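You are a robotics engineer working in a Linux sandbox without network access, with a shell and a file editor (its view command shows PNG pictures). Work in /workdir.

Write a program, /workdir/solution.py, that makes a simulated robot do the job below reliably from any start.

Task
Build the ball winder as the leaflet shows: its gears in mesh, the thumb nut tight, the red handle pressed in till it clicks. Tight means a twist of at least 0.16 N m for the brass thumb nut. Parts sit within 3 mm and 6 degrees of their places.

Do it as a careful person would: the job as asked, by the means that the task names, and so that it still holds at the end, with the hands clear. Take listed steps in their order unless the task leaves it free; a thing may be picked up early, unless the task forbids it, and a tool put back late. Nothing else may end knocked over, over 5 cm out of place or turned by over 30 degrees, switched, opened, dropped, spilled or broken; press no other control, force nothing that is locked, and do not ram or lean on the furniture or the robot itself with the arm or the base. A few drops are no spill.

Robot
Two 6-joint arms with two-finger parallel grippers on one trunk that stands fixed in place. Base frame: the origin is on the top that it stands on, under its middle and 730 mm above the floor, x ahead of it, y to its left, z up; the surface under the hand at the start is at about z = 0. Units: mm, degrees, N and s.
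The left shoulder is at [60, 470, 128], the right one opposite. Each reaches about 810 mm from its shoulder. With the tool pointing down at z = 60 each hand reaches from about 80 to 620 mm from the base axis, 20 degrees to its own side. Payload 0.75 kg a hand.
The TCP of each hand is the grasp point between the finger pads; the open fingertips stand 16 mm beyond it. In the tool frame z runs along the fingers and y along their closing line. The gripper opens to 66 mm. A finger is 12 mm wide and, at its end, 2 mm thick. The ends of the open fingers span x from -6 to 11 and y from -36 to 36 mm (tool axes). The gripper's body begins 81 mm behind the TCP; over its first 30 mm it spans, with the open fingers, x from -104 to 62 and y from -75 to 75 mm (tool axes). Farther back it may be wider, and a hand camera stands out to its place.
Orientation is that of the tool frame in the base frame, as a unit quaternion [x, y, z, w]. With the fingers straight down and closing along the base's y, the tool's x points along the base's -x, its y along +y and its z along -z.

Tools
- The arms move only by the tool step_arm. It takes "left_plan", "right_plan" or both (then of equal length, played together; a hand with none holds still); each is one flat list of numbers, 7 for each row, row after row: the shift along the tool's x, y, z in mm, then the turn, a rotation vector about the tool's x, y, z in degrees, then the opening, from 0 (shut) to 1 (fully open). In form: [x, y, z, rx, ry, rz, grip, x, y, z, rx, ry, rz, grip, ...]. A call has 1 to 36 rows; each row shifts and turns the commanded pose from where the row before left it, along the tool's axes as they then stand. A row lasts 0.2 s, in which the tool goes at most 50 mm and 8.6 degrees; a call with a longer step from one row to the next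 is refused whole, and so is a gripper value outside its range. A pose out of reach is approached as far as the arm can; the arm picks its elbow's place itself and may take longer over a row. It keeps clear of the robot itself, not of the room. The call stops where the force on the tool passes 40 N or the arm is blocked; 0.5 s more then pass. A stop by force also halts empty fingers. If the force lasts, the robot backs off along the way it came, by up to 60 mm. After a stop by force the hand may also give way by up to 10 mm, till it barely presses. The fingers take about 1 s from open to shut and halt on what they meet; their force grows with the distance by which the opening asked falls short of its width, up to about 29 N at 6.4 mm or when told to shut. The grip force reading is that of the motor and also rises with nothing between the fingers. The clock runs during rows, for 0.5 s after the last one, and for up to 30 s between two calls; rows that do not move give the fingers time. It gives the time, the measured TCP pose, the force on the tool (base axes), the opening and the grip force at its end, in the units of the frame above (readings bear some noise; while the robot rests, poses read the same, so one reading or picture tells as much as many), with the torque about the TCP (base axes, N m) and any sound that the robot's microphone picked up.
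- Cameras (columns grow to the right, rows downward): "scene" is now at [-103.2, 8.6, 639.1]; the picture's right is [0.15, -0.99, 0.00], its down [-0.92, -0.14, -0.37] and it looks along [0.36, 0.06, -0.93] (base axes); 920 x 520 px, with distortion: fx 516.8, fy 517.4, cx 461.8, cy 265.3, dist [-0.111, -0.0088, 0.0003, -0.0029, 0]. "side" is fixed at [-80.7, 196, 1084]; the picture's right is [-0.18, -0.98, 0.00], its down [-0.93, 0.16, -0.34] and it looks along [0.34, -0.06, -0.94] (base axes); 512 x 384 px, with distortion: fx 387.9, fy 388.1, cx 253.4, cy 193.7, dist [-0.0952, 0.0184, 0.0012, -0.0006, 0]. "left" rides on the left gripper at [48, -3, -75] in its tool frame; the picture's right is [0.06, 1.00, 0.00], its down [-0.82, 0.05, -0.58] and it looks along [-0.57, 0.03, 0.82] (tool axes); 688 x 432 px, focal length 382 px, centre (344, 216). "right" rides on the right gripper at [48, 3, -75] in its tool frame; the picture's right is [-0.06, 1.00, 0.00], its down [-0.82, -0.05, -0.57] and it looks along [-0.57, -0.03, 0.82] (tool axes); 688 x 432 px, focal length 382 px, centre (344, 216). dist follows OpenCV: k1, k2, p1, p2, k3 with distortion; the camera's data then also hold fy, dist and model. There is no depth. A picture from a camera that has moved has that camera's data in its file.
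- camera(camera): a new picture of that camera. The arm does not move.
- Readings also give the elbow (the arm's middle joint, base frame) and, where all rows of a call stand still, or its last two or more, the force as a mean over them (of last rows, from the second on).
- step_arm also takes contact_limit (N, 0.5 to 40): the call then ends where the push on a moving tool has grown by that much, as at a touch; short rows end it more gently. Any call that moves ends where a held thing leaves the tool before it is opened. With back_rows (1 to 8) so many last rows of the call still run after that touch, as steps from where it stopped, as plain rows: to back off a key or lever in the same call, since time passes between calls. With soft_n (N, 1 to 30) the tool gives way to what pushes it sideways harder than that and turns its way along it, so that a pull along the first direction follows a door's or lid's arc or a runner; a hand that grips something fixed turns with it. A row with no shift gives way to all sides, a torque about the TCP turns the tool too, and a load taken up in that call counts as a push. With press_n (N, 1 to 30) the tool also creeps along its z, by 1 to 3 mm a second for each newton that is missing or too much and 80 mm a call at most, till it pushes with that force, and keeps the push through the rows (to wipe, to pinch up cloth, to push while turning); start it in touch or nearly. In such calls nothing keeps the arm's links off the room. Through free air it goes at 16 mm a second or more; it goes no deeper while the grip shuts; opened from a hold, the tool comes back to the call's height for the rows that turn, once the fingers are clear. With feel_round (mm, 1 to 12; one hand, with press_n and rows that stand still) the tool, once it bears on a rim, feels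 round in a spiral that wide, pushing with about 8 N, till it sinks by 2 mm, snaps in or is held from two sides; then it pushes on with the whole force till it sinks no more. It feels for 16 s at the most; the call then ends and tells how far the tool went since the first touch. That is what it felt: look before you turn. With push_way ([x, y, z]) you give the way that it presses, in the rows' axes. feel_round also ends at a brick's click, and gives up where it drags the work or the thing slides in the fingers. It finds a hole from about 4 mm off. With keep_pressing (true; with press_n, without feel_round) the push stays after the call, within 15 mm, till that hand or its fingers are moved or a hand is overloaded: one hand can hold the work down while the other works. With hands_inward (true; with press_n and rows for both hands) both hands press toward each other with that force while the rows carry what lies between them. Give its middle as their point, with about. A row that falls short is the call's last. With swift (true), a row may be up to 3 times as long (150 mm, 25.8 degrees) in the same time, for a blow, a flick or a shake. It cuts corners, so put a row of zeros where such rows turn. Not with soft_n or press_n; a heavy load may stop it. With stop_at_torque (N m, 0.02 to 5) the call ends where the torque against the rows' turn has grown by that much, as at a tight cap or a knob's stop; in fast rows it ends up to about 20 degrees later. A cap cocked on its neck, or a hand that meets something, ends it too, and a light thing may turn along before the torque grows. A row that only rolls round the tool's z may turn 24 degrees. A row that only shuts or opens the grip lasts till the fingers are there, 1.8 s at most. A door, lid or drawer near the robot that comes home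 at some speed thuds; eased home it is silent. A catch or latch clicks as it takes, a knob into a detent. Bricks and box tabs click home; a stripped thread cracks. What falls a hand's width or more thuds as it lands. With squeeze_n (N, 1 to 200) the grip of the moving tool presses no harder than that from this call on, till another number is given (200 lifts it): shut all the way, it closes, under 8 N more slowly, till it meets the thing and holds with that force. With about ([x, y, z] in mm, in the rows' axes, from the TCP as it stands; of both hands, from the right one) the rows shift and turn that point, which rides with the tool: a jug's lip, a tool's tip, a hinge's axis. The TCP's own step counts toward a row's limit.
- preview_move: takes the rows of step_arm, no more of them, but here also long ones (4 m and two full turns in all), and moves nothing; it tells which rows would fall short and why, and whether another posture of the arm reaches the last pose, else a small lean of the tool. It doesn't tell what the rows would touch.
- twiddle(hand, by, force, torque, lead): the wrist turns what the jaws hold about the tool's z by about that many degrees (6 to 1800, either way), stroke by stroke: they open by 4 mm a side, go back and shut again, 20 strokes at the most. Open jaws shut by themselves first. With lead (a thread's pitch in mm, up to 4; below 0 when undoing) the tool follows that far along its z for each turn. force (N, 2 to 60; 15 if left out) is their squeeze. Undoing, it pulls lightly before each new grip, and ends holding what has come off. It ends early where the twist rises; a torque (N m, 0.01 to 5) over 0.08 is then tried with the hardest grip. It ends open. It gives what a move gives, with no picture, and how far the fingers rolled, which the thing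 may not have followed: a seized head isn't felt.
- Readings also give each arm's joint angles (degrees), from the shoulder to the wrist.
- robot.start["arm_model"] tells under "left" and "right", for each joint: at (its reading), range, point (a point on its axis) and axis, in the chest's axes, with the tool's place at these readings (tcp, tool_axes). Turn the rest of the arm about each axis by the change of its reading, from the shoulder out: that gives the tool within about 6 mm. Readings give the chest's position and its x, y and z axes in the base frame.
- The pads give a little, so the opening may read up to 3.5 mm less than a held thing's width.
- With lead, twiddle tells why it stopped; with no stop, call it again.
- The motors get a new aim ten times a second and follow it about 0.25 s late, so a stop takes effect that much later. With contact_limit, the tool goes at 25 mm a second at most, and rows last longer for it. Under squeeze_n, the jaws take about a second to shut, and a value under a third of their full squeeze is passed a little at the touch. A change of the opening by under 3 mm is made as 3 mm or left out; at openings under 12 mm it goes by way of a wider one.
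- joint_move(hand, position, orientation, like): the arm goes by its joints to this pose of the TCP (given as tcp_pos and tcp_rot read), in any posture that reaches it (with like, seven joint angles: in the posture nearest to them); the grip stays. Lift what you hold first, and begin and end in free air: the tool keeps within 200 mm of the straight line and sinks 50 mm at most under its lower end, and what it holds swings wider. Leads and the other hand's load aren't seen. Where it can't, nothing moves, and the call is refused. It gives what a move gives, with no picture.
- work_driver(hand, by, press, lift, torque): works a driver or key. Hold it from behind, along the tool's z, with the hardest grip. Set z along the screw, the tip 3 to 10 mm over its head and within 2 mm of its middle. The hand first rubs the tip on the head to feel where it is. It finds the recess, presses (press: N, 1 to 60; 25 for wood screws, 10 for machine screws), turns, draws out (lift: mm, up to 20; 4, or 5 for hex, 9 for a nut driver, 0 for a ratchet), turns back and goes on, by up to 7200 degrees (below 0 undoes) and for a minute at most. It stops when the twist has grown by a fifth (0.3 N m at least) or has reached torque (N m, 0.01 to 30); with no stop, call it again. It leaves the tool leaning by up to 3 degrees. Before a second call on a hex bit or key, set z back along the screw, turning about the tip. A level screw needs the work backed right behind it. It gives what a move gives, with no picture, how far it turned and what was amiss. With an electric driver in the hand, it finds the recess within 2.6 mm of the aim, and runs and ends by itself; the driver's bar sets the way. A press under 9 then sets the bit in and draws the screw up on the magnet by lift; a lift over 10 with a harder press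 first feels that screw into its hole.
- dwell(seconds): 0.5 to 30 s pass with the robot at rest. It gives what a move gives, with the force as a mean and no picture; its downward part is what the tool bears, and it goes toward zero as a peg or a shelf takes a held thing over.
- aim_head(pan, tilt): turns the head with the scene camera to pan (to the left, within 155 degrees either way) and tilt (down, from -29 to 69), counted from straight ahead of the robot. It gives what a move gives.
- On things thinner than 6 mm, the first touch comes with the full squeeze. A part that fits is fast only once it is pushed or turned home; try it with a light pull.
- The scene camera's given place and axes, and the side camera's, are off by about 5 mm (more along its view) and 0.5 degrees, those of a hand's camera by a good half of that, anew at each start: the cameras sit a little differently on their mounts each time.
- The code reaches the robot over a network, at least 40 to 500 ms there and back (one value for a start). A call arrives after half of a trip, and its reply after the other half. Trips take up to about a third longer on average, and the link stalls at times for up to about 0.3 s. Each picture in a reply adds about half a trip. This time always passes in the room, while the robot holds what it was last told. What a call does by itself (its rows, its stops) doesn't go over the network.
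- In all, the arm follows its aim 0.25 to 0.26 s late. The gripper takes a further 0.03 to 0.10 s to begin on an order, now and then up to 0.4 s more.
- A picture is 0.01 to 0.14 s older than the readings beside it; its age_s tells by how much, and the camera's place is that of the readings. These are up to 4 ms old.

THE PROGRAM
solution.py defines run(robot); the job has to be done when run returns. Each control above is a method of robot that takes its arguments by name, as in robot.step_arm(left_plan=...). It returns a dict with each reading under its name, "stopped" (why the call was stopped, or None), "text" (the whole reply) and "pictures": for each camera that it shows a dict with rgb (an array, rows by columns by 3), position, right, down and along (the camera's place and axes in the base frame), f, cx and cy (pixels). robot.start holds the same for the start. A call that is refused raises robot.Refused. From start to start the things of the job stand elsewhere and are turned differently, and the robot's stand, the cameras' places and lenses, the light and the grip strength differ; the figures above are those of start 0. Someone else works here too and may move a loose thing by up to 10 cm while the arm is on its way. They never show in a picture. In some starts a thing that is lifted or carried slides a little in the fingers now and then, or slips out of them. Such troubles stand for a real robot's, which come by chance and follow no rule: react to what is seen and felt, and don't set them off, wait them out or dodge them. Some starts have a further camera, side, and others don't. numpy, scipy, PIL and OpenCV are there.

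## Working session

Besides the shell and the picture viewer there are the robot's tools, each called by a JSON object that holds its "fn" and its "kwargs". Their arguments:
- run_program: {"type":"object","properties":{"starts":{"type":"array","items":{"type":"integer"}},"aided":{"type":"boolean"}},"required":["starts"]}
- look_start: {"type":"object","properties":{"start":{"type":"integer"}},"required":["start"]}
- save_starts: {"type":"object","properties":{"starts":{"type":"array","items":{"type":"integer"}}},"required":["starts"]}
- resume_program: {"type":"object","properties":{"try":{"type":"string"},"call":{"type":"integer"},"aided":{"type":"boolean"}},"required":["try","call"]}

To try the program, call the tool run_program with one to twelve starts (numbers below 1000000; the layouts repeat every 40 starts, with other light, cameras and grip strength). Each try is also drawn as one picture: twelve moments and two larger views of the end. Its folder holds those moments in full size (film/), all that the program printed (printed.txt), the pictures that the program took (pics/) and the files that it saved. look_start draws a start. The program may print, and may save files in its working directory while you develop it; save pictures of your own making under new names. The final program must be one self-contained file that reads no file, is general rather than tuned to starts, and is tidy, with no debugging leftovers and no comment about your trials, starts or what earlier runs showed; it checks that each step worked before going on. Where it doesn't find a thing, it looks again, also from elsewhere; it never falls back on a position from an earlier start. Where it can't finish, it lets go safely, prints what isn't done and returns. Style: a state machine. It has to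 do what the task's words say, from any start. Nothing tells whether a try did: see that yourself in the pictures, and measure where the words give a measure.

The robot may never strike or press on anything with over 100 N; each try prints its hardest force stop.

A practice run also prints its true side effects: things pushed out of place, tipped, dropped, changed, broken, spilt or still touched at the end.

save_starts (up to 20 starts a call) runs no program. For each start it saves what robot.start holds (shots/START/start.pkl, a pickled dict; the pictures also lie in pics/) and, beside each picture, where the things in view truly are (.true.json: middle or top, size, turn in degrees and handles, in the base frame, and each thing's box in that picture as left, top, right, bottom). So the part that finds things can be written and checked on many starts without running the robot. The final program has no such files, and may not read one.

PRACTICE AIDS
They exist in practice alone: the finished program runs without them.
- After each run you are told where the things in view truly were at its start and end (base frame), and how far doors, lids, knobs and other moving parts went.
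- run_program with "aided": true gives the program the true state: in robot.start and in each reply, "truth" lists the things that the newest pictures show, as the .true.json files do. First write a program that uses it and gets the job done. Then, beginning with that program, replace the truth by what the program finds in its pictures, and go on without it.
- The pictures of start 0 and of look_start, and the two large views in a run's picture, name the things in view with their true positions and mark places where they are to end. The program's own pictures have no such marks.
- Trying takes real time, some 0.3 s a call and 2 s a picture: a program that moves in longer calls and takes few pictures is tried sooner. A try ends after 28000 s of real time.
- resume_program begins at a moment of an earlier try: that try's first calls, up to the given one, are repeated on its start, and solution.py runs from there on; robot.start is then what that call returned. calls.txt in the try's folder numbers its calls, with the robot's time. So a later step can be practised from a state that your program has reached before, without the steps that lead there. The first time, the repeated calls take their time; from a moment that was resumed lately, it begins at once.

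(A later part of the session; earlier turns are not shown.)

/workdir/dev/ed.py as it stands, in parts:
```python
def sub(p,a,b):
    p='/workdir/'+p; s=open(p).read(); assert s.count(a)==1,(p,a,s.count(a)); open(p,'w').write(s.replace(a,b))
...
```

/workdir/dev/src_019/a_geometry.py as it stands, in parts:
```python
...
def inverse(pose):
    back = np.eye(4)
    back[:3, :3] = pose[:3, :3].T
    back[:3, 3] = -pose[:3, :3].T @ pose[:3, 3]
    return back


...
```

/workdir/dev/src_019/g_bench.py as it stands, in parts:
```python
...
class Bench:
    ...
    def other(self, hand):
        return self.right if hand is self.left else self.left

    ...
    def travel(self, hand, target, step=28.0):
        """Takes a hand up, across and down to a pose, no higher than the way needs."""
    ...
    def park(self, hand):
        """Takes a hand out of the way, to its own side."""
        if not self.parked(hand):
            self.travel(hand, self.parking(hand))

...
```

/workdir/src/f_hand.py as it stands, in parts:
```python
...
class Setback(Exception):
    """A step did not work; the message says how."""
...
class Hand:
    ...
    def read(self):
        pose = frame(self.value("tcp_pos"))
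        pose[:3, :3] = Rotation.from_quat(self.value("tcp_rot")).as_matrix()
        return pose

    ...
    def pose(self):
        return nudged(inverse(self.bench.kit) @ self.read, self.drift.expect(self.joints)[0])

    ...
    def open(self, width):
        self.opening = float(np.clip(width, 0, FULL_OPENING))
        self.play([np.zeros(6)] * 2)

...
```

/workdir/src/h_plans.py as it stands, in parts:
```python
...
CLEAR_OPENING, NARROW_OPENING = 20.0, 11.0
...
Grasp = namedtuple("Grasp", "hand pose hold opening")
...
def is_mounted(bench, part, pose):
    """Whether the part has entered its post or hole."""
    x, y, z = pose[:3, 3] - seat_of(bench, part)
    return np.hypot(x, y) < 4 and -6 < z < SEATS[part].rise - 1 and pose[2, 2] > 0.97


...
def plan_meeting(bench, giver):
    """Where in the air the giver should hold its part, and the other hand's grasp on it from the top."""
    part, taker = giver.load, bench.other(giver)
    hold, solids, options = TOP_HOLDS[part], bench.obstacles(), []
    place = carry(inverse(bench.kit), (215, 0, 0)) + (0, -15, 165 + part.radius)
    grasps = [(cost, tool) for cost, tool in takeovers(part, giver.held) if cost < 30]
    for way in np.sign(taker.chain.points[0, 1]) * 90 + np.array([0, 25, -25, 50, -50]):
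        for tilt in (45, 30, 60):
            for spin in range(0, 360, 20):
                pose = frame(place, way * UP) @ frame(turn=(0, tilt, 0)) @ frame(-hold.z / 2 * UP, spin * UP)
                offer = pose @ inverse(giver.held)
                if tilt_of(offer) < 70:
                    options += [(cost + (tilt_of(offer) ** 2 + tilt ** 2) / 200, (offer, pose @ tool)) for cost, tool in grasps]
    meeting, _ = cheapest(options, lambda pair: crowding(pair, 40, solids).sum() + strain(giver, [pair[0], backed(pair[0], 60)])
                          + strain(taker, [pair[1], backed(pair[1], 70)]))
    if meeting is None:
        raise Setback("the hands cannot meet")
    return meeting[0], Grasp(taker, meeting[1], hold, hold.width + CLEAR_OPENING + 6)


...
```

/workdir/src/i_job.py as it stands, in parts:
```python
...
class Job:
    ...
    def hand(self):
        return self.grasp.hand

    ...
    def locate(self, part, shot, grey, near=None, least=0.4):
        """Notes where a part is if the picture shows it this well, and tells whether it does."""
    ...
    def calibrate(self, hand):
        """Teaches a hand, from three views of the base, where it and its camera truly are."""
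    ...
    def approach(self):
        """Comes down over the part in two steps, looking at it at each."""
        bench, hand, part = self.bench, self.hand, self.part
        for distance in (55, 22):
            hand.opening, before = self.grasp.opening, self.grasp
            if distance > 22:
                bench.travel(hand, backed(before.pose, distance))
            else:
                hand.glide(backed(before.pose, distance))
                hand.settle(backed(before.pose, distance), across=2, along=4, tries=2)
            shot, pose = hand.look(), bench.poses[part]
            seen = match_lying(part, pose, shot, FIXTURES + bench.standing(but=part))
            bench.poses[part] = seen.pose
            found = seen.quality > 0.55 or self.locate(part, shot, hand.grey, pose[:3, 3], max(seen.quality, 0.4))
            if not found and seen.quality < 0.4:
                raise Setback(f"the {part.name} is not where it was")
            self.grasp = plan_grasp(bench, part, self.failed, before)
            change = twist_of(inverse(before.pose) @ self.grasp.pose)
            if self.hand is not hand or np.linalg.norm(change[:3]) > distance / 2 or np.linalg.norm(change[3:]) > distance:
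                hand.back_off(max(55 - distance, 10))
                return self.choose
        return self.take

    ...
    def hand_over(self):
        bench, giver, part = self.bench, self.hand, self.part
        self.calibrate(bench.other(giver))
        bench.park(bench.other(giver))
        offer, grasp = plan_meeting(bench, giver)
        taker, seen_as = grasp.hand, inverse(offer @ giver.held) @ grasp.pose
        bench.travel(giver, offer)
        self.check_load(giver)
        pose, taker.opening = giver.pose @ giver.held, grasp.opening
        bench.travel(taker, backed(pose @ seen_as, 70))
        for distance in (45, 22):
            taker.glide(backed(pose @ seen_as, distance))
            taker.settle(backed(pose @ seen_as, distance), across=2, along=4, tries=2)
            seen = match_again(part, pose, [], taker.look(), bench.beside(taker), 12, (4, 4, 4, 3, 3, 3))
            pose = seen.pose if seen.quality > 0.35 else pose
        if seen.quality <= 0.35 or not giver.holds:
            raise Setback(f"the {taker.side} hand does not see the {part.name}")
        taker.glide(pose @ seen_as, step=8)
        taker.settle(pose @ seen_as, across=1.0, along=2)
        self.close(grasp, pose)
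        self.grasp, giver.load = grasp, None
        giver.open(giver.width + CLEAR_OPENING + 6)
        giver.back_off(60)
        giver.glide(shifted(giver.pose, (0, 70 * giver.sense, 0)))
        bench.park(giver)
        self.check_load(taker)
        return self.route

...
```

```bash
cd /workdir && sed -n 290,560p src/i_job.py; cat dev/build.sh dev/dbg.py dev/sum.sh dev/tr.sh; cat solution.py
```

```text
        hand.back_off(45)

    # -- fitting a part

    @property
    def aiming(self):
        return self.sight if self.part in PEGS else self.align

    @property
    def fitting(self):
        return {NUT: self.screw, HANDLE: self.press, GUIDE: self.press}.get(self.part, self.lower)

    def tool_at(self, height, turn=0.0):
        return self.seat @ frame(height * UP, turn * UP) @ inverse(self.hand.held)

    def move_to(self, height, turn=0.0, step=4.0):
        """Sends the part to a height over its seat. The arm is soft: the more it lags, the harder it presses."""
        self.hand.glide(self.tool_at(height, turn), step=step)
        self.lag += self.height - height

    def sink(self, height, turn=0.0):
        """Lowers the part in small steps to a height, unless it is held up before."""
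        while self.height > height and self.lag < 4.5:
            self.move_to(self.height - 3, turn, 1.5)

    def hover(self, height, turn=0.0):
        """Takes the push off the part and brings it to a height."""
        self.move_to(height + max(self.lag, 0), turn, 7)
        self.lag = 0

    def align(self):
        """Brings a gear or the nut over its post."""
        bench, hand, rise = self.bench, self.hand, SEATS[self.part].rise
        if self.part is WHEEL:
            self.seat = meshed(self.seat, bench.poses[GEAR])
        bench.travel(hand, self.tool_at(rise + 22))
        self.check_load(hand)
        hand.glide(self.tool_at(rise + 12), step=8)
        self.check_load(hand)
        return self.enter

    def sight(self):
        """Holds a peg beside its hole, where one picture shows them both."""
        bench, hand = self.bench, self.hand
        for height in (12, 9):
            views = [self.tool_at(SEATS[self.part].rise + height) @ frame((0, side, 0)) for side in (16, -16)]
            view = max(views, key=lambda view: gaps(bench.standing(), carry(view @ hand.held, [25 * UP]))[0])
            bench.travel(hand, shifted(view, 6 * UP))
            hand.glide(view, step=8)
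            shot = self.check_load(hand)
            if self.part is GUIDE or self.follow_hole(shot):
                return self.enter
        self.inspect(hand, WHEEL)
        raise Setback("the handle's hole is not where it was")

    def follow_hole(self, shot):
        """Keeps the handle's seat on its hole, which turns with the wheel; tells whether that shows near by."""
        bench = self.bench
        pose, solids = bench.poses[WHEEL], bench.standing(but=WHEEL) + bench.loads()
        guesses = [pose @ frame(turn=angle * UP) for angle in (0, -4, 4)]
        seen = find_crank_hole(match_near(WHEEL, guesses, shot, solids, 2, (1, 1, 0.5, 0.5, 0.5, 4)).pose, shot, solids)
        if seen.quality > 0:
            bench.poses[WHEEL] = seen.pose
            self.seat[:3, 3] = seat_of(bench, HANDLE)
        return seen.quality > 0 and angle_between(seen.pose[:3, 0], pose[:3, 0]) < 18

    def enter(self):
        """Starts the part on its post or in its hole by a light touch, at the likeliest place that is left."""
        hand, part, held, rise = self.hand, self.part, self.hand.held, SEATS[self.part].rise
        odds = np.exp(-np.linalg.norm(MISSES @ held[:2, :3].T / (1.6, 1.1), axis=1))
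        for touch in self.touches:
            odds *= 1 - 0.8 * np.exp(-(np.linalg.norm(MISSES + touch, axis=1) / 1.7) ** 4)
        hand.held = held @ frame(MISSES[np.argmax(odds)])
        self.bench.heard, self.lag = "", 0
        self.hover(rise + 7)
        self.sink(rise - 4.5)
        if self.height > rise - 3 and hand.holds:
            self.touches.append((inverse(self.seat) @ hand.pose @ held)[:3, 3] * (1, 1, 0))
            self.hover(rise + 10)
            hand.held = held
            if len(self.touches) < 6 + 2 * self.setbacks:
                return self.aiming
        elif part not in PEGS:
            self.check_load(hand)
        if not hand.holds or self.height > rise - 2 or not is_mounted(self.bench, part, hand.pose @ hand.held):
            raise Setback(f"the {part.name} does not go in")
        return self.fitting

    def lower(self):
        """Lets a gear down its post; where its teeth land on its neighbour's, it is lifted and turned a little."""
        self.lag = 0
        for turn in MESH_TURNS[self.part]:
            self.hover(min(self.height, WHEEL_FACE + 2), turn)
            self.sink(3, turn)
            for wiggle in (2.5, -2.5):
                if self.height > MESHED_BELOW:
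                    self.move_to(self.height, turn + wiggle)
                    self.sink(3, turn + wiggle)
            if self.height < MESHED_BELOW:
                break
            self.hover(WHEEL_FACE + 3, turn)
        else:
            raise Setback(f"the {self.part.name} does not mesh")
        if self.height > 0:
            self.move_to(-1, turn)
        self.check_load(self.hand)
        if self.height > 4:
            raise Setback(f"the {self.part.name} does not go down its post")
        return self.release

    def screw(self):
        """Runs the nut down, stroke by stroke, until it bears."""
        hand, self.nut_height = self.hand, self.height
        if tilt_of(hand.pose) > 4 or np.linalg.norm(hand.held[:2, 3]) > 2.5:
            self.regrip(hand.rolled)
        self.stroke = roll_range(self.bench, hand)
        for count in range(20):
            angle = self.stroke[1] - hand.rolled
            stopped = hand.roll(angle, 8 if self.nut_height < 3.5 else 20, stop_at_torque=0.12)
            bears = stopped or hand.value("torque")[2] > 0.17
            self.regrip(self.stroke[0], None if bears or count % 2 == 0 else angle)
            if bears and self.nut_height < 3.5:
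                return self.tighten
        raise Setback("the thumb nut does not run down")

    def regrip(self, rolled, turned=None):
        """Lets the nut go, rolls the hand back and takes it again: as much lower as it was turned, or where it shows."""
        bench, hand = self.bench, self.hand
        hand.load = None
        hand.open(self.grasp.hold.width + 12)
        hand.roll(rolled - hand.rolled, 22)
        if turned is None:
            pose = shifted(self.seat, self.nut_height * UP)
            seen = match_again(NUT, pose, [], hand.look(), FIXTURES + bench.standing(), 4, (0.5, 0.5, 3, 1, 1, 1))
            if seen.quality < 0.25:
                raise Setback("the thumb nut does not show on its post")
            self.nut_height = seen.pose[2, 3] - self.seat[2, 3]
        else:
            self.nut_height = max(self.nut_height - NUT_PITCH * turned / 360, 0)
        pose = frame(self.seat[:3, 3] + self.nut_height * UP)
        tool = grasp_pose(pose, self.grasp.hold, bearing(-hand.pose[:3, 0]), 0)
        hand.settle(shifted(tool, -0.5 * UP), across=1.3, along=2, tries=4)
        self.close(self.grasp, pose)

    def tighten(self):
        """Twists the nut in small steps until the wrist feels enough, its own friction allowed for."""
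        hand, best = self.hand, 0.0
        for _ in range(4):
            for _ in range(12):
                hand.roll(5, 2.6)
                best = max(best, hand.value("torque")[2])
                if best > TIGHT_TWIST + 0.17:
                    return self.release
            self.regrip(self.stroke[0])
        if best < TIGHT_TWIST + 0.09:
            raise Setback("the thumb nut does not come tight")
        return self.release

    def press(self):
        """Pushes the guide home, or the handle until it clicks."""
        hand, part = self.hand, self.part
        hand.glide(self.tool_at(0), step=4)
        for force in (10, 16, 22, 28, 30):
            if self.clicked or (part is GUIDE and force > 10 and self.height < 1):
                break
            hand.push(force, 8, push_way=(-hand.pose[2, :3]).tolist())
        hand.push(1, 6)
        if self.height > 4 and not (part is HANDLE and self.clicked):
            raise Setback(f"the {part.name} does not go home")
        if part is HANDLE and not self.clicked and self.setbacks < 5:
            self.let_go()
            raise Setback("the handle did not click")
        return self.release

    def release(self):
        self.let_go()
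        return self.verify

    def verify(self):
        """Looks whether the part stayed in its seat, and notes what the next part needs."""
        bench, hand, part = self.bench, self.hand, self.part
        shot, solids, pose = hand.look(), FIXTURES + POSTS + bench.standing(but=part), bench.poses[part]
        seen = match_again(part.body, pose, [shifted(pose, 12 * UP)], shot, solids, 4, (1, 1, 4, 2, 2, 4))
        proud = part is not NUT and seen.pose[2, 3] > self.seat[2, 3] + 6
        if seen.quality < 0.25 or proud or not is_mounted(bench, part, seen.pose):
            raise Setback(f"the {part.name} is not in its seat")
        if part is GUIDE and self.grasps < 8 and self.inspect(hand, GUIDE):
            if abs(wrap(bearing(bench.poses[GUIDE][:3, 0]), 180)) > 3.5:
                return self.choose
        bench.poses[part] = frame(self.seat[:3, 3], bearing(seen.pose[:3, 0]) * UP)
        del self.todo[0]
        self.setbacks, self.grasps, self.failed = 0, 0, []
        if part in (SPINDLE, NUT):
            self.inspect(hand, GEAR if part is SPINDLE else WHEEL)
        return self.survey if self.todo else self.finish

    # -- setbacks and ends

    def recover(self):
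        """Frees the hands; a part that is still held is tried again, or set down to be taken anew."""
        bench = self.bench
        for hand in bench.hands:
            if not hand.holds:
                hand.load = None
                if not bench.parked(hand):
                    hand.open(max(hand.opening, hand.width + NARROW_OPENING))
                    hand.back_off(45)
        if not any(hand.load for hand in bench.hands):
            return self.survey if self.todo else self.finish
        hand, part = self.hand, self.part
        pose = hand.pose @ hand.held
        if part is NUT and is_mounted(bench, part, pose):
            self.let_go()
            return self.survey
        above = pose[:3, 3] - seat_of(bench, part)
        if np.hypot(above[0], above[1]) < 15:
            hand.glide(shifted(hand.pose, max(SEATS[part].rise + 18 - above[2], 0) * UP), step=8)
        bench.park(bench.other(hand))
        bench.overview(*HEAD_VIEWS[0])
        if self.setbacks % 3 == 0 and not (part in PEGS and self.grasp.hold is TOP_HOLDS[part]):
            return self.set_down
        self.check_load(hand)
        return self.route

    def give_up(self):
        """Puts down what is held, takes the hands away and tells what is left undone."""
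        for hand in self.bench.hands:
            with suppress(Setback):
                if hand.holds:
                    self.let_go() if is_mounted(self.bench, self.part, hand.pose @ hand.held) else self.set_down()
            with suppress(Setback):
                hand.open(max(hand.opening, hand.width + NARROW_OPENING))
                self.bench.park(hand)
        print("Not done:", ", ".join(part.name for part in self.todo) or "taking the hands away")

    def finish(self):
        for hand in self.bench.hands:
            self.bench.park(hand)
        print("The ball winder is built.")


def meshed(wheel, gear):
    """The wheel's pose turned by less than half a tooth so that its teeth fall between the gear's."""
    towards = bearing(gear[:3, 3] - wheel[:3, 3])
    tooth = (bearing(gear[:3, 0]) - towards - 180) * GEAR.teeth / 360
    spin = towards + (0.5 - tooth) * 360 / WHEEL.teeth
    return wheel @ frame(turn=wrap(spin - bearing(wheel[:3, 0]), 360 / WHEEL.teeth) * UP)


def run(robot):
    Job(robot).run()
#!/bin/bash
# build.sh final | dev
cd /workdir
if [ "$1" = final ]; then
python3 - <<'P'
import glob
parts=[open(f).read().strip('\n') for f in sorted(glob.glob('/workdir/src/*.py'))]
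s='\n\n\n'.join(parts)+'\n'
s=s.replace("    def run(self, state=None):\n        state = state or self.find_winder\n","    def run(self):\n        state = self.find_winder\n")
open('/workdir/solution.py','w').write(s)
P
else
cat > solution.py <<P
exec(open('/workdir/dev/base.py').read()); exec(open('/workdir/dev/dbg.py').read())
def run(robot): dev_run(robot${2:+,$2})
P
fi
python3 -m py_compile solution.py && wc solution.py
# instrumentation for development runs (exec'd after the sources)
import traceback, functools
LOG=[]; PICS=[]; _tf=open('trace.txt','w'); NCALL=[0]; CHECK={}; T0=time.time(); DEPTH=[0]
def say(*a): print(*a,file=_tf,flush=True)
_call=Bench.call; _pic=Bench.picture; _look=Hand.look
def call(self,name,**k):
    r=_call(self,name,**k); NCALL[0]+=1
    LOG.append((name,k,{a:b for a,b in r.items() if a not in('pictures',)},NCALL[0]))
    extra=[l for l in r['text'].split('\n') if not l.startswith(('t:','left_','right_','left joints','right joints','chest','head','truth','stops so far'))]
    if extra or r['stopped']: say(f'   [{NCALL[0]} t={r["t"]}]',name,{a:b for a,b in k.items() if 'plan' not in a},' / '.join(extra)[:400])
    return r
def picture(self,cam):
    r=self.robot.camera(camera=cam); NCALL[0]+=1; p=r['pictures'][cam]
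    PICS.append(dict(cam=cam,pic=p,r={a:b for a,b in self.reading.items() if a not in('pictures','text')},truth=r.get('truth'),call=NCALL[0],poses={q.name:T for q,T in self.poses.items()},kit=self.kit,board=self.board,fits=[])); return p
def look(self):
    before=self.pose; s=_look(self); PICS[-1].update(pose=s.pose,mount=self.mount,anchored=s.anchored,load=self.load and self.load.name,held=self.held,tool=self.pose,blocked=s.blocked)
    d=twist_of(inverse(before)@self.pose)
    say(f'   [{NCALL[0]}] pic {len(PICS)-1} {self.side[0]} {"" if s.anchored else "LOOSE"} d={np.linalg.norm(d[:3]):.1f}/{np.linalg.norm(d[3:]):.1f} at',self.pose[:3,3].round(1),'w',self.width); return s
_over=Bench.overview
def overview(self,*a,**k):
    s=_over(self,*a,**k)
    if s is not None: PICS[-1].update(pose=s.pose,board=self.board)
    say(f'   [{NCALL[0]}] pic {len(PICS)-1} overview',s is not None,twist_of(inverse(self.board))[[0,1,5]].round(1)); return s
Bench.call=call; Bench.picture=picture; Hand.look=look; Bench.overview=overview
def note(part,s,tag=''):
    if s.pose is None: say('     ',tag,part.name,'none'); return
    PICS[-1]['fits'].append((part.name,s.pose,s.quality))
    say('     ',tag,part.name,'q%.2f'%s.quality,s.pose[:3,3].round(1),'tilt %.1f'%angle_between(s.pose[:3,2],UP),'yaw %.1f'%bearing(s.pose[:3,0]))
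def _noting(name,partof):
    f=globals()[name]
    def g(*a,**k):
        DEPTH[0]+=1
        try: s=f(*a,**k)
        finally: DEPTH[0]-=1
        if not DEPTH[0]: note(partof(a),s,name[:9])
        return s
    globals()[name]=g
_noting('match_near',lambda a:a[0]); _noting('match_again',lambda a:a[0]); _noting('match_lying',lambda a:a[0]); _noting('match_loop',lambda a:GUIDE); _noting('find_part',lambda a:a[0]); _noting('find_crank_hole',lambda a:WHEEL)
_glide=Hand.glide; VERBOSE=[False]
def glide(self,*t,**k):
    s=_glide(self,*t,**k)
    if VERBOSE[0] or STATE[0] in('enter','lower','press'):
        pt=self.held[:3,3] if self.load else np.zeros(3)
        say(f'   [{NCALL[0]}] glide to',carry(t[-1],pt).round(1),'miss',(carry(self.pose,pt)-carry(t[-1],pt)).round(1),(t[-1][:3,:3]@turn_of(inverse(t[-1])@self.pose)).round(1),'F',self.value('force'))
    return s
Hand.glide=glide
_roll=Hand.roll
def roll(self,a,*x,**k):
    s=_roll(self,a,*x,**k)
    if a>0 or a>-100: say(f'   [{NCALL[0]}] roll {a:.0f} Tz',self.value('torque')[2],'j6',self.joints[5].round(),'F',self.value('force'))
    return s
Hand.roll=roll
_push=Hand.push
def push(self,*x,**k):
    _push(self,*x,**k); say(f'   [{NCALL[0]}] push',x,k,'tcp',self.pose[:3,3].round(1),'tilt %.1f'%tilt_of(self.pose),'F',self.value('force'),'T',self.value('torque'))
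Hand.push=push
_settle=Hand.settle
def settle(self,T,**k):
    n=NCALL[0]; _settle(self,T,**k)
    say(f'   [{NCALL[0]}] settle {NCALL[0]-n}x',twist_of(inverse(T)@self.pose)[:3].round(1),'F',self.value('force'))
Hand.settle=settle
STATE=['']
def freeze(job):
    def enc(v):
        if isinstance(v,Part): return ('@part',v.name)
        if isinstance(v,Hand): return ('@hand',v.side)
        if isinstance(v,Hold): return ('@hold',tuple(v))
        if isinstance(v,Grasp): return ('@grasp',[enc(x) for x in v])
        if isinstance(v,list): return [enc(x) for x in v]
        if isinstance(v,dict): return ('@dict',[(enc(a),enc(b)) for a,b in v.items()])
        return v
    b=job.bench
    return pickle.dumps(dict(job=enc({k:v for k,v in vars(job).items() if k!='bench'}),kit=b.kit,board=b.board,poses=enc(b.poses),start=START[0],
        hands=[(enc({k:v for k,v in vars(h).items() if k not in('bench','chain','drift')}),{k:v for k,v in vars(h.drift).items() if k!='chain'}) for h in b.hands]))
def thaw(job,blob):
    b=job.bench; d=pickle.loads(blob); holds=list(TOP_HOLDS.values())+sum(SIDE_HOLDS.values(),[])
    def dec(v):
        if isinstance(v,tuple) and len(v)==2 and isinstance(v[0],str):
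            if v[0]=='@part': return [p for p in PARTS if p.name==v[1]][0]
            if v[0]=='@hand': return getattr(b,v[1])
            if v[0]=='@hold': return min(holds,key=lambda h:np.abs(np.array(h)[:4]-v[1][:4]).sum())
            if v[0]=='@grasp': return Grasp(*[dec(x) for x in v[1]])
            if v[0]=='@dict': return {dec(a):dec(c) for a,c in v[1]}
        if isinstance(v,list): return [dec(x) for x in v]
        return v
    vars(job).update(dec(d['job'])); b.kit=d['kit']; b.board=d.get('board',np.eye(4)); b.placed=True; b.poses=dec(d['poses'])
    for h,(a,c) in zip(b.hands,d['hands']): vars(h).update(dec(a)); vars(h.drift).update(c)
START=[None]; STOP=[None]
def _state(name):
    f=getattr(Job,name)
    @functools.wraps(f)
    def g(self):
        if STOP[0] and STOP[0](self,name): raise KeyboardInterrupt
        STATE[0]=name; CHECK[(NCALL[0],name)]=freeze(self)
        say(f'== {name} [{NCALL[0]}] t={self.bench.reading["t"]} real={time.time()-T0:.0f}',self.todo[0].name if self.todo else '',self.grasp.hand.side if self.grasp else '')
        try: return f(self)
        except Setback as e: say('   SETBACK',e); raise
    setattr(Job,name,g)
import inspect
for _n,_f in list(vars(Job).items()):
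    if inspect.isfunction(_f) and not _n.startswith('_') and _n not in('run','let_go','regrip') and _f.__code__.co_argcount==1: _state(_n)
def save():
    for p in PICS: p['pic']=dict(p['pic'],rgb=cv2.imencode('.png',p['pic']['rgb'])[1]); p.pop('blocked',None)
    pickle.dump(dict(log=LOG,pics=PICS,check=CHECK),open('log.pkl','wb'))
def dev_run(robot,resume=None,then=None):
    try:
        if resume:
            run_,call_,name=resume; blob=pickle.load(open(glob.glob(f'/workdir/runs/{run_}*/log.pkl')[0],'rb'))['check'][(call_,name)]
            START[0]=pickle.loads(blob)['start']
            class R:
                start=START[0]; Refused=robot.Refused
                def camera(s,camera): return dict(pictures={camera:START[0]['pictures'][camera]})
            job=Job(R()); job.bench.robot=robot; job.bench.reading=robot.start; thaw(job,blob); NCALL[0]=call_; del PICS[:]
            if then: then(job)
            else: job.run(getattr(job,name))
        else:
            START[0]=dict(robot.start,pictures={k:dict(v,rgb=v['rgb'][:8,:8]) for k,v in robot.start['pictures'].items()})
            Job(robot).run()
    except KeyboardInterrupt: pass
    except Exception: say(traceback.format_exc()); print(traceback.format_exc()[-600:])
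    finally: save()
#!/bin/bash
# sum.sh RUN : one line of states per try
for d in /workdir/runs/$1*; do echo "# $(basename $d) $(grep '^==' $d/trace.txt | tail -1)"; 
awk '/^==/{ if($2=="choose"){printf "\n  %s%s:",$6,$3} else if($2!="route"&&$2!="release"&&$2!="survey"&&$2!="find_winder") printf " %s",substr($2,1,4) substr($3,2,length($3)-2)} /SETBACK/{sub(/ *SETBACK/,""); printf " !!%s!!",$0} /LOOSE/{printf "~"} /heard/{n=split($0,a,"heard: "); printf " <%s>",a[2]} /Traceback/{printf " CRASH"} END{print ""}' $d/trace.txt; done
#!/bin/bash
# tr.sh RUNPREFIX [from-pattern] : compact trace
f=$(ls -d /workdir/runs/$1* | tail -1)/trace.txt
sed -n "/${2:-.}/,\$p" $f | grep -v "{} stops so far: [0-9]*, the hardest at [0-9]* N$" | sed 's/match_nea //; s/match_aga //; s/; the commanded pose is now the measured one//; s/  */ /g; s/\[ /[/g' | cut -c1-${3:-200}
exec(open('/workdir/dev/base.py').read()); exec(open('/workdir/dev/dbg.py').read())
_ml=match_loop; N=[0]
def match_loop(*a):
    s=_ml(*a); N[0]+=1
    lie={1:-7,3:40}.get(N[0],0)
    return s._replace(pose=s.pose@frame(turn=lie*UP))
def run(robot): dev_run(robot,('018_start17',287,'press'))
```

```bash
cd /workdir && cat dev/ed.py && python3 - <<'P'
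exec(open('dev/ed.py').read())
import re
def rep(f,a,b):
    s=open(f).read(); assert s.count(a)==1,(f,a,s.count(a)); open(f,'w').write(s.replace(a,b))
rep('src/i_job.py','''            found = seen.quality > 0.55 or self.locate(part, shot, hand.grey, pose[:3, 3], max(seen.quality, 0.4))
            if not found and seen.quality < 0.4:
''','''            found = seen.quality > (0.25 if part is GUIDE and is_mounted(bench, part, pose) else 0.55)
            found = found or self.locate(part, shot, hand.grey, pose[:3, 3], max(seen.quality, 0.4))
            if not found and seen.quality < 0.4:
''')
rep('src/h_plans.py','''    """Where in the air the giver should hold its part, and the other hand's grasp on it from the top."""''',
'''    """Where in the air the giver should hold its part, and the other hand's grasp on it from the top; or None."""''')
rep('src/h_plans.py','''    if meeting is None:
        raise Setback("the hands cannot meet")
    return meeting[0], Grasp(taker, meeting[1], hold, hold.width + CLEAR_OPENING + 6)
''','''    return meeting and (meeting[0], Grasp(taker, meeting[1], hold, hold.width + CLEAR_OPENING + 6))
''')
rep('src/i_job.py','''        bench, giver, part = self.bench, self.hand, self.part
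        self.calibrate(bench.other(giver))
        bench.park(bench.other(giver))
        offer, grasp = plan_meeting(bench, giver)
        taker, seen_as''','''        """Passes a part that is held by its side to the other hand, which takes it from the top."""
        bench, giver, part = self.bench, self.hand, self.part
        meeting = plan_meeting(bench, giver)
        if meeting is None:
            return self.set_down
        offer, grasp = meeting
        taker, seen_as''')
P
grep -n "def hand_over" -A32 src/i_job.py
```

```text
def sub(p,a,b):
    p='/workdir/'+p; s=open(p).read(); assert s.count(a)==1,(p,a,s.count(a)); open(p,'w').write(s.replace(a,b))
def between(p,a,b,new):
    p='/workdir/'+p; s=open(p).read(); assert s.count(a)==1,(p,a,s.count(a)); i=s.index(a); j=s.index(b,i+1) if b else len(s); open(p,'w').write(s[:i]+new+s[j:])
250:    def hand_over(self):
251-        """Passes a part that is held by its side to the other hand, which takes it from the top."""
252-        bench, giver, part = self.bench, self.hand, self.part
253-        meeting = plan_meeting(bench, giver)
254-        if meeting is None:
255-            return self.set_down
256-        offer, grasp = meeting
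257-        taker, seen_as = grasp.hand, inverse(offer @ giver.held) @ grasp.pose
258-        bench.travel(giver, offer)
259-        self.check_load(giver)
260-        pose, taker.opening = giver.pose @ giver.held, grasp.opening
261-        bench.travel(taker, backed(pose @ seen_as, 70))
262-        for distance in (45, 22):
263-            taker.glide(backed(pose @ seen_as, distance))
264-            taker.settle(backed(pose @ seen_as, distance), across=2, along=4, tries=2)
265-            seen = match_again(part, pose, [], taker.look(), bench.beside(taker), 12, (4, 4, 4, 3, 3, 3))
266-            pose = seen.pose if seen.quality > 0.35 else pose
267-        if seen.quality <= 0.35 or not giver.holds:
268-            raise Setback(f"the {taker.side} hand does not see the {part.name}")
269-        taker.glide(pose @ seen_as, step=8)
270-        taker.settle(pose @ seen_as, across=1.0, along=2)
271-        self.close(grasp, pose)
272-        self.grasp, giver.load = grasp, None
273-        giver.open(giver.width + CLEAR_OPENING + 6)
274-        giver.back_off(60)
275-        giver.glide(shifted(giver.pose, (0, 70 * giver.sense, 0)))
276-        bench.park(giver)
277-        self.check_load(taker)
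278-        return self.route
279-
280-    def set_down(self):
281-        bench, hand = self.bench, self.hand
282-        tool = plan_rest(bench, hand)
```

```bash
cd /workdir && python3 - <<'P'
exec(open('dev/ed.py').read())
sub('src/i_job.py','''        taker, seen_as = grasp.hand, inverse(offer @ giver.held) @ grasp.pose
        bench.travel(giver, offer)
''','''        taker, seen_as = grasp.hand, inverse(offer @ giver.held) @ grasp.pose
        self.calibrate(taker)
        bench.park(taker)
        bench.travel(giver, offer)
''')
P
dev/build.sh dev && cat solution.py
```

```text
  2   5 115 solution.py
exec(open('/workdir/dev/base.py').read()); exec(open('/workdir/dev/dbg.py').read())
def run(robot): dev_run(robot)
```

{"fn": "run_program", "kwargs": {"starts": [50,61,67,77,65,62,72,57]}}

```text
start 50: the program ran to its end; ended at 563 s after 285 calls; force stops 0; side effects: none; picture: runs/024_start50/film.png
truly, at the start (base frame, mm): small gear middle [179.0, 194.0, 20.0], turned -91.0 degrees; yarn spindle middle [81.0, 263.0, 67.0], turned 108.0 degrees; crank wheel middle [107.0, -258.0, 24.0], turned -42.0 degrees; yarn guide middle [250.0, 220.0, 63.0], turned -90.0 degrees; brass thumb nut middle [313.0, 121.0, 11.0], turned -101.0 degrees; crank handle middle [317.0, -53.0, 8.0], turned -24.0 degrees; ball winder leaflet middle [486.0, 190.0, 133.0], turned -78.0 degrees; red jumper middle [466.0, -157.0, 24.0], its own corners (two of the hem, then the upper outer ends) [[479.0, -61.0, 5.0], [554.0, -243.0, 3.0], [491.0, -200.0, 8.0], [411.0, -162.0, 3.0]], the middle of its top edge [532.0, -133.0, 1.0], 20% lying open; winder project board middle [190.0, -30.0, 14.0], turned -90.0 degrees; ball winder base middle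 [145.0, -25.0, 49.0], turned -90.0 degrees
truly, at the end (base frame, mm): small gear middle [145.0, -22.0, 50.0], turned -119.0 degrees; yarn spindle middle [145.0, 20.0, 96.0], turned 147.0 degrees; crank wheel middle [145.0, -99.0, 54.0], turned -95.0 degrees; yarn guide middle [145.0, 95.0, 73.0], turned -91.0 degrees; brass thumb nut middle [145.0, -99.0, 77.0], turned 144.0 degrees; crank handle middle [141.0, -136.0, 76.0], turned -74.0 degrees; ball winder leaflet middle [486.0, 190.0, 133.0], turned -78.0 degrees; red jumper middle [466.0, -157.0, 24.0], its own corners (two of the hem, then the upper outer ends) [[479.0, -61.0, 5.0], [554.0, -243.0, 3.0], [491.0, -200.0, 8.0], [411.0, -162.0, 3.0]], the middle of its top edge [532.0, -133.0, 1.0], 20% lying open
The ball winder is built.

start 61: the program ran to its end; ended at 686 s after 319 calls; force stops 0; side effects: none; picture: runs/024_start61/film.png
truly, at the start (base frame, mm): small gear middle [286.0, 52.0, 20.0], turned -16.0 degrees; yarn spindle middle [128.0, 296.0, 67.0], turned -166.0 degrees; crank wheel middle [194.0, -197.0, 24.0], turned -18.0 degrees; yarn guide middle [250.0, 270.0, 63.0], turned -90.0 degrees; brass thumb nut middle [312.0, -102.0, 12.0], turned 84.0 degrees; crank handle middle [261.0, 161.0, 17.0], turned -9.0 degrees; ball winder leaflet middle [462.0, 210.0, 133.0], turned -91.0 degrees; winder project board middle [190.0, 20.0, 14.0], turned -90.0 degrees; ball winder base middle [145.0, 25.0, 49.0], turned -90.0 degrees; red jumper middle [466.0, -107.0, 24.0], its own corners (two of the hem, then the upper outer ends) [[479.0, -11.0, 5.0], [554.0, -193.0, 3.0], [491.0, -150.0, 8.0], [411.0, -112.0, 3.0]], the middle of its top edge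 [532.0, -83.0, 1.0], 20% lying open
truly, at the end (base frame, mm): small gear middle [145.0, 28.0, 50.0], turned 12.0 degrees; yarn spindle middle [145.0, 70.0, 96.0], turned -145.0 degrees; crank wheel middle [144.0, -49.0, 54.0], turned -49.0 degrees; yarn guide middle [145.0, 145.0, 73.0], turned -90.0 degrees; brass thumb nut middle [145.0, -49.0, 77.0], turned -180.0 degrees; crank handle middle [169.0, -77.0, 76.0], turned 14.0 degrees; ball winder leaflet middle [462.0, 210.0, 133.0], turned -91.0 degrees
The ball winder is built.

start 67: the program ran to its end; ended at 608 s after 295 calls; force stops 0; side effects: none; picture: runs/024_start67/film.png
truly, at the start (base frame, mm): small gear middle [301.0, 139.0, 20.0], turned -122.0 degrees; yarn spindle middle [92.0, 293.0, 67.0], turned 72.0 degrees; crank wheel middle [263.0, -192.0, 24.0], turned 85.0 degrees; yarn guide middle [250.0, 270.0, 63.0], turned -90.0 degrees; brass thumb nut middle [315.0, 58.0, 10.0], turned -123.0 degrees; crank handle middle [237.0, 168.0, 17.0], turned 30.0 degrees; ball winder leaflet middle [504.0, 252.0, 133.0], turned -86.0 degrees; red jumper middle [466.0, -107.0, 24.0], its own corners (two of the hem, then the upper outer ends) [[479.0, -11.0, 5.0], [554.0, -193.0, 3.0], [491.0, -150.0, 8.0], [411.0, -112.0, 3.0]], the middle of its top edge [532.0, -83.0, 1.0], 20% lying open; winder project board middle [190.0, 20.0, 14.0], turned -90.0 degrees; ball winder base middle [145.0, 25.0, 49.0], turned -90.0 degrees
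truly, at the end (base frame, mm): small gear middle [144.0, 28.0, 50.0], turned -94.0 degrees; yarn spindle middle [145.0, 70.0, 96.0], turned 107.0 degrees; crank wheel middle [144.0, -50.0, 54.0], turned 86.0 degrees; yarn guide middle [146.0, 145.0, 73.0], turned -90.0 degrees; brass thumb nut middle [144.0, -50.0, 77.0], turned 63.0 degrees; crank handle middle [147.0, -13.0, 76.0], turned 74.0 degrees; ball winder leaflet middle [504.0, 252.0, 133.0], turned -86.0 degrees
Setback: the thumb nut does not show in the fingers.
The ball winder is built.

start 77: the program ran to its end; ended at 473 s after 263 calls; force stops 0; side effects: none; picture: runs/024_start77/film.png
truly, at the start (base frame, mm): small gear middle [311.0, -157.0, 19.0], turned -130.0 degrees; yarn spindle middle [144.0, 299.0, 67.0], turned 141.0 degrees; crank wheel middle [150.0, -205.0, 24.0], turned -90.0 degrees; yarn guide middle [250.0, 270.0, 63.0], turned -90.0 degrees; brass thumb nut middle [290.0, -29.0, 16.0], turned 130.0 degrees; crank handle middle [149.0, 213.0, 17.0], turned -91.0 degrees; winder project board middle [190.0, 20.0, 14.0], turned -90.0 degrees; ball winder base middle [145.0, 25.0, 49.0], turned -90.0 degrees; red jumper middle [466.0, -107.0, 24.0], its own corners (two of the hem, then the upper outer ends) [[479.0, -11.0, 5.0], [554.0, -193.0, 3.0], [491.0, -150.0, 8.0], [411.0, -113.0, 3.0]], the middle of its top edge [532.0, -83.0, 1.0], 20% lying open; ball winder leaflet middle [471.0, 255.0, 133.0], turned -91.0 degrees
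truly, at the end (base frame, mm): small gear middle [145.0, 28.0, 50.0], turned 8.0 degrees; yarn spindle middle [145.0, 70.0, 96.0], turned 144.0 degrees; crank wheel middle [145.0, -49.0, 54.0], turned -129.0 degrees; yarn guide middle [146.0, 145.0, 73.0], turned -90.0 degrees; brass thumb nut middle [145.0, -50.0, 77.0], turned 111.0 degrees; crank handle middle [122.0, -78.0, 76.0], turned 65.0 degrees; ball winder leaflet middle [471.0, 255.0, 133.0], turned -91.0 degrees
The ball winder is built.

start 65: the program ran to its end; ended at 519 s after 284 calls; force stops 1, the hardest at 48 N; side effects: none; picture: runs/024_start65/film.png
truly, at the start (base frame, mm): small gear middle [271.0, -167.0, 20.0], turned -155.0 degrees; yarn spindle middle [289.0, 61.0, 67.0], turned 9.0 degrees; crank wheel middle [65.0, -250.0, 23.0], turned -106.0 degrees; yarn guide middle [250.0, 220.0, 63.0], turned -90.0 degrees; brass thumb nut middle [251.0, -48.0, 16.0], turned 145.0 degrees; crank handle middle [55.0, 228.0, 8.0], turned -179.0 degrees; ball winder leaflet middle [481.0, 248.0, 133.0], turned -87.0 degrees; red jumper middle [466.0, -157.0, 24.0], its own corners (two of the hem, then the upper outer ends) [[479.0, -61.0, 5.0], [554.0, -243.0, 3.0], [491.0, -200.0, 8.0], [411.0, -162.0, 3.0]], the middle of its top edge [532.0, -133.0, 1.0], 20% lying open
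truly, at the end (base frame, mm): small gear middle [145.0, -24.0, 50.0], turned -171.0 degrees; yarn spindle middle [145.0, 18.0, 96.0], turned 7.0 degrees; crank wheel middle [145.0, -102.0, 54.0], turned 171.0 degrees; yarn guide middle [145.0, 93.0, 73.0], turned -89.0 degrees; brass thumb nut middle [144.0, -102.0, 77.0], turned 130.0 degrees; crank handle middle [108.0, -96.0, 76.0], turned -68.0 degrees; ball winder leaflet middle [481.0, 248.0, 133.0], turned -87.0 degrees; red jumper middle [466.0, -157.0, 24.0], its own corners (two of the hem, then the upper outer ends) [[479.0, -61.0, 5.0], [554.0, -243.0, 3.0], [491.0, -200.0, 8.0], [411.0, -162.0, 3.0]], the middle of its top edge [532.0, -133.0, 1.0], 20% lying open
The ball winder is built.

start 62: the program ran to its end; ended at 916 s after 422 calls; force stops 0; side effects: bw base tipped; picture: runs/024_start62/film.png
truly, at the start (base frame, mm): small gear middle [287.0, 69.0, 20.0], turned 160.0 degrees; yarn spindle middle [98.0, 234.0, 67.0], turned 32.0 degrees; crank wheel middle [295.0, -110.0, 24.0], turned 94.0 degrees; yarn guide middle [250.0, 220.0, 63.0], turned -90.0 degrees; brass thumb nut middle [315.0, 161.0, 9.0], turned -87.0 degrees; crank handle middle [211.0, 240.0, 17.0], turned 131.0 degrees; ball winder leaflet middle [487.0, 186.0, 133.0], turned -90.0 degrees; ball winder base middle [145.0, -25.0, 49.0], turned -90.0 degrees; winder project board middle [190.0, -30.0, 14.0], turned -90.0 degrees; red jumper middle [466.0, -157.0, 24.0], its own corners (two of the hem, then the upper outer ends) [[479.0, -61.0, 5.0], [554.0, -243.0, 3.0], [491.0, -200.0, 8.0], [411.0, -162.0, 3.0]], the middle of its top edge [532.0, -133.0, 1.0], 20% lying open
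truly, at the end (base frame, mm): small gear middle [306.0, 17.0, 54.0], turned 118.0 degrees; yarn spindle middle [322.0, 71.0, 39.0], turned 95.0 degrees; crank wheel middle [335.0, -55.0, 56.0], turned 102.0 degrees; yarn guide middle [250.0, 220.0, 63.0], turned -90.0 degrees; brass thumb nut middle [358.0, -44.0, 46.0], turned 103.0 degrees; crank handle middle [210.0, 239.0, 17.0], turned 132.0 degrees; ball winder leaflet middle [487.0, 186.0, 133.0], turned -90.0 degrees; red jumper middle [466.0, -157.0, 24.0], its own corners (two of the hem, then the upper outer ends) [[479.0, -61.0, 5.0], [554.0, -243.0, 3.0], [491.0, -200.0, 8.0], [411.0, -162.0, 3.0]], the middle of its top edge [532.0, -133.0, 1.0], 20% lying open
Setback: the fingers missed the thumb nut.
Setback: there is no way to grasp the thumb nut.
Setback: there is no way to grasp the thumb nut.
Setback: the thumb nut is nowhere to be seen.
Setback: the thumb nut is nowhere to be seen.
Setback: the thumb nut is nowhere to be seen.
Setback: the thumb nut is nowhere to be seen.
Setback: there is no way to grasp the thumb nut.
Setback: the thumb nut is nowhere to be seen.
Setback: the thumb nut is nowhere to be seen.
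Not done: thumb nut, handle, yarn guide

start 72: the program ran to its end; ended at 539 s after 309 calls; force stops 0; side effects: none; picture: runs/024_start72/film.png
truly, at the start (base frame, mm): small gear middle [310.0, 132.0, 19.0], turned -11.0 degrees; yarn spindle middle [122.0, 297.0, 67.0], turned 47.0 degrees; crank wheel middle [70.0, -191.0, 23.0], turned 90.0 degrees; yarn guide middle [250.0, 270.0, 63.0], turned -90.0 degrees; brass thumb nut middle [239.0, 113.0, 16.0], turned -90.0 degrees; crank handle middle [222.0, 210.0, 17.0], turned 171.0 degrees; ball winder leaflet middle [505.0, 233.0, 133.0], turned -103.0 degrees; red jumper middle [466.0, -107.0, 24.0], its own corners (two of the hem, then the upper outer ends) [[479.0, -11.0, 5.0], [554.0, -193.0, 3.0], [491.0, -150.0, 8.0], [411.0, -112.0, 3.0]], the middle of its top edge [532.0, -83.0, 1.0], 20% lying open; winder project board middle [190.0, 20.0, 14.0], turned -90.0 degrees; ball winder base middle [145.0, 25.0, 49.0], turned -90.0 degrees
truly, at the end (base frame, mm): small gear middle [145.0, 29.0, 50.0], turned 133.0 degrees; yarn spindle middle [146.0, 71.0, 96.0], turned 81.0 degrees; crank wheel middle [144.0, -49.0, 54.0], turned 13.0 degrees; yarn guide middle [146.0, 146.0, 73.0], turned -89.0 degrees; brass thumb nut middle [145.0, -48.0, 77.0], turned -106.0 degrees; crank handle middle [180.0, -40.0, 76.0], turned 105.0 degrees; ball winder leaflet middle [505.0, 233.0, 133.0], turned -103.0 degrees
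The ball winder is built.

start 57: the program ran to its end; ended at 522 s after 293 calls; force stops 1, the hardest at 40 N; side effects: none; picture: runs/024_start57/film.png
truly, at the start (base frame, mm): small gear middle [283.0, 94.0, 20.0], turned 158.0 degrees; yarn spindle middle [93.0, 290.0, 67.0], turned 116.0 degrees; crank wheel middle [196.0, -218.0, 24.0], turned -149.0 degrees; yarn guide middle [250.0, 270.0, 63.0], turned -90.0 degrees; brass thumb nut middle [265.0, -100.0, 16.0], turned -99.0 degrees; crank handle middle [219.0, 222.0, 17.0], turned -93.0 degrees; ball winder leaflet middle [488.0, 249.0, 133.0], turned -96.0 degrees; winder project board middle [190.0, 20.0, 14.0], turned -90.0 degrees; ball winder base middle [145.0, 25.0, 49.0], turned -90.0 degrees; red jumper middle [466.0, -107.0, 24.0], its own corners (two of the hem, then the upper outer ends) [[479.0, -11.0, 5.0], [554.0, -193.0, 3.0], [491.0, -150.0, 8.0], [411.0, -113.0, 3.0]], the middle of its top edge [532.0, -83.0, 1.0], 20% lying open
truly, at the end (base frame, mm): small gear middle [145.0, 29.0, 50.0], turned 166.0 degrees; yarn spindle middle [145.0, 71.0, 96.0], turned 140.0 degrees; crank wheel middle [145.0, -49.0, 54.0], turned -178.0 degrees; yarn guide middle [146.0, 146.0, 73.0], turned -90.0 degrees; brass thumb nut middle [144.0, -49.0, 77.0], turned -121.0 degrees; crank handle middle [108.0, -50.0, 76.0], turned 53.0 degrees; ball winder leaflet middle [488.0, 249.0, 133.0], turned -96.0 degrees
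Setback: the crank wheel is not where it was.
The ball winder is built.
```

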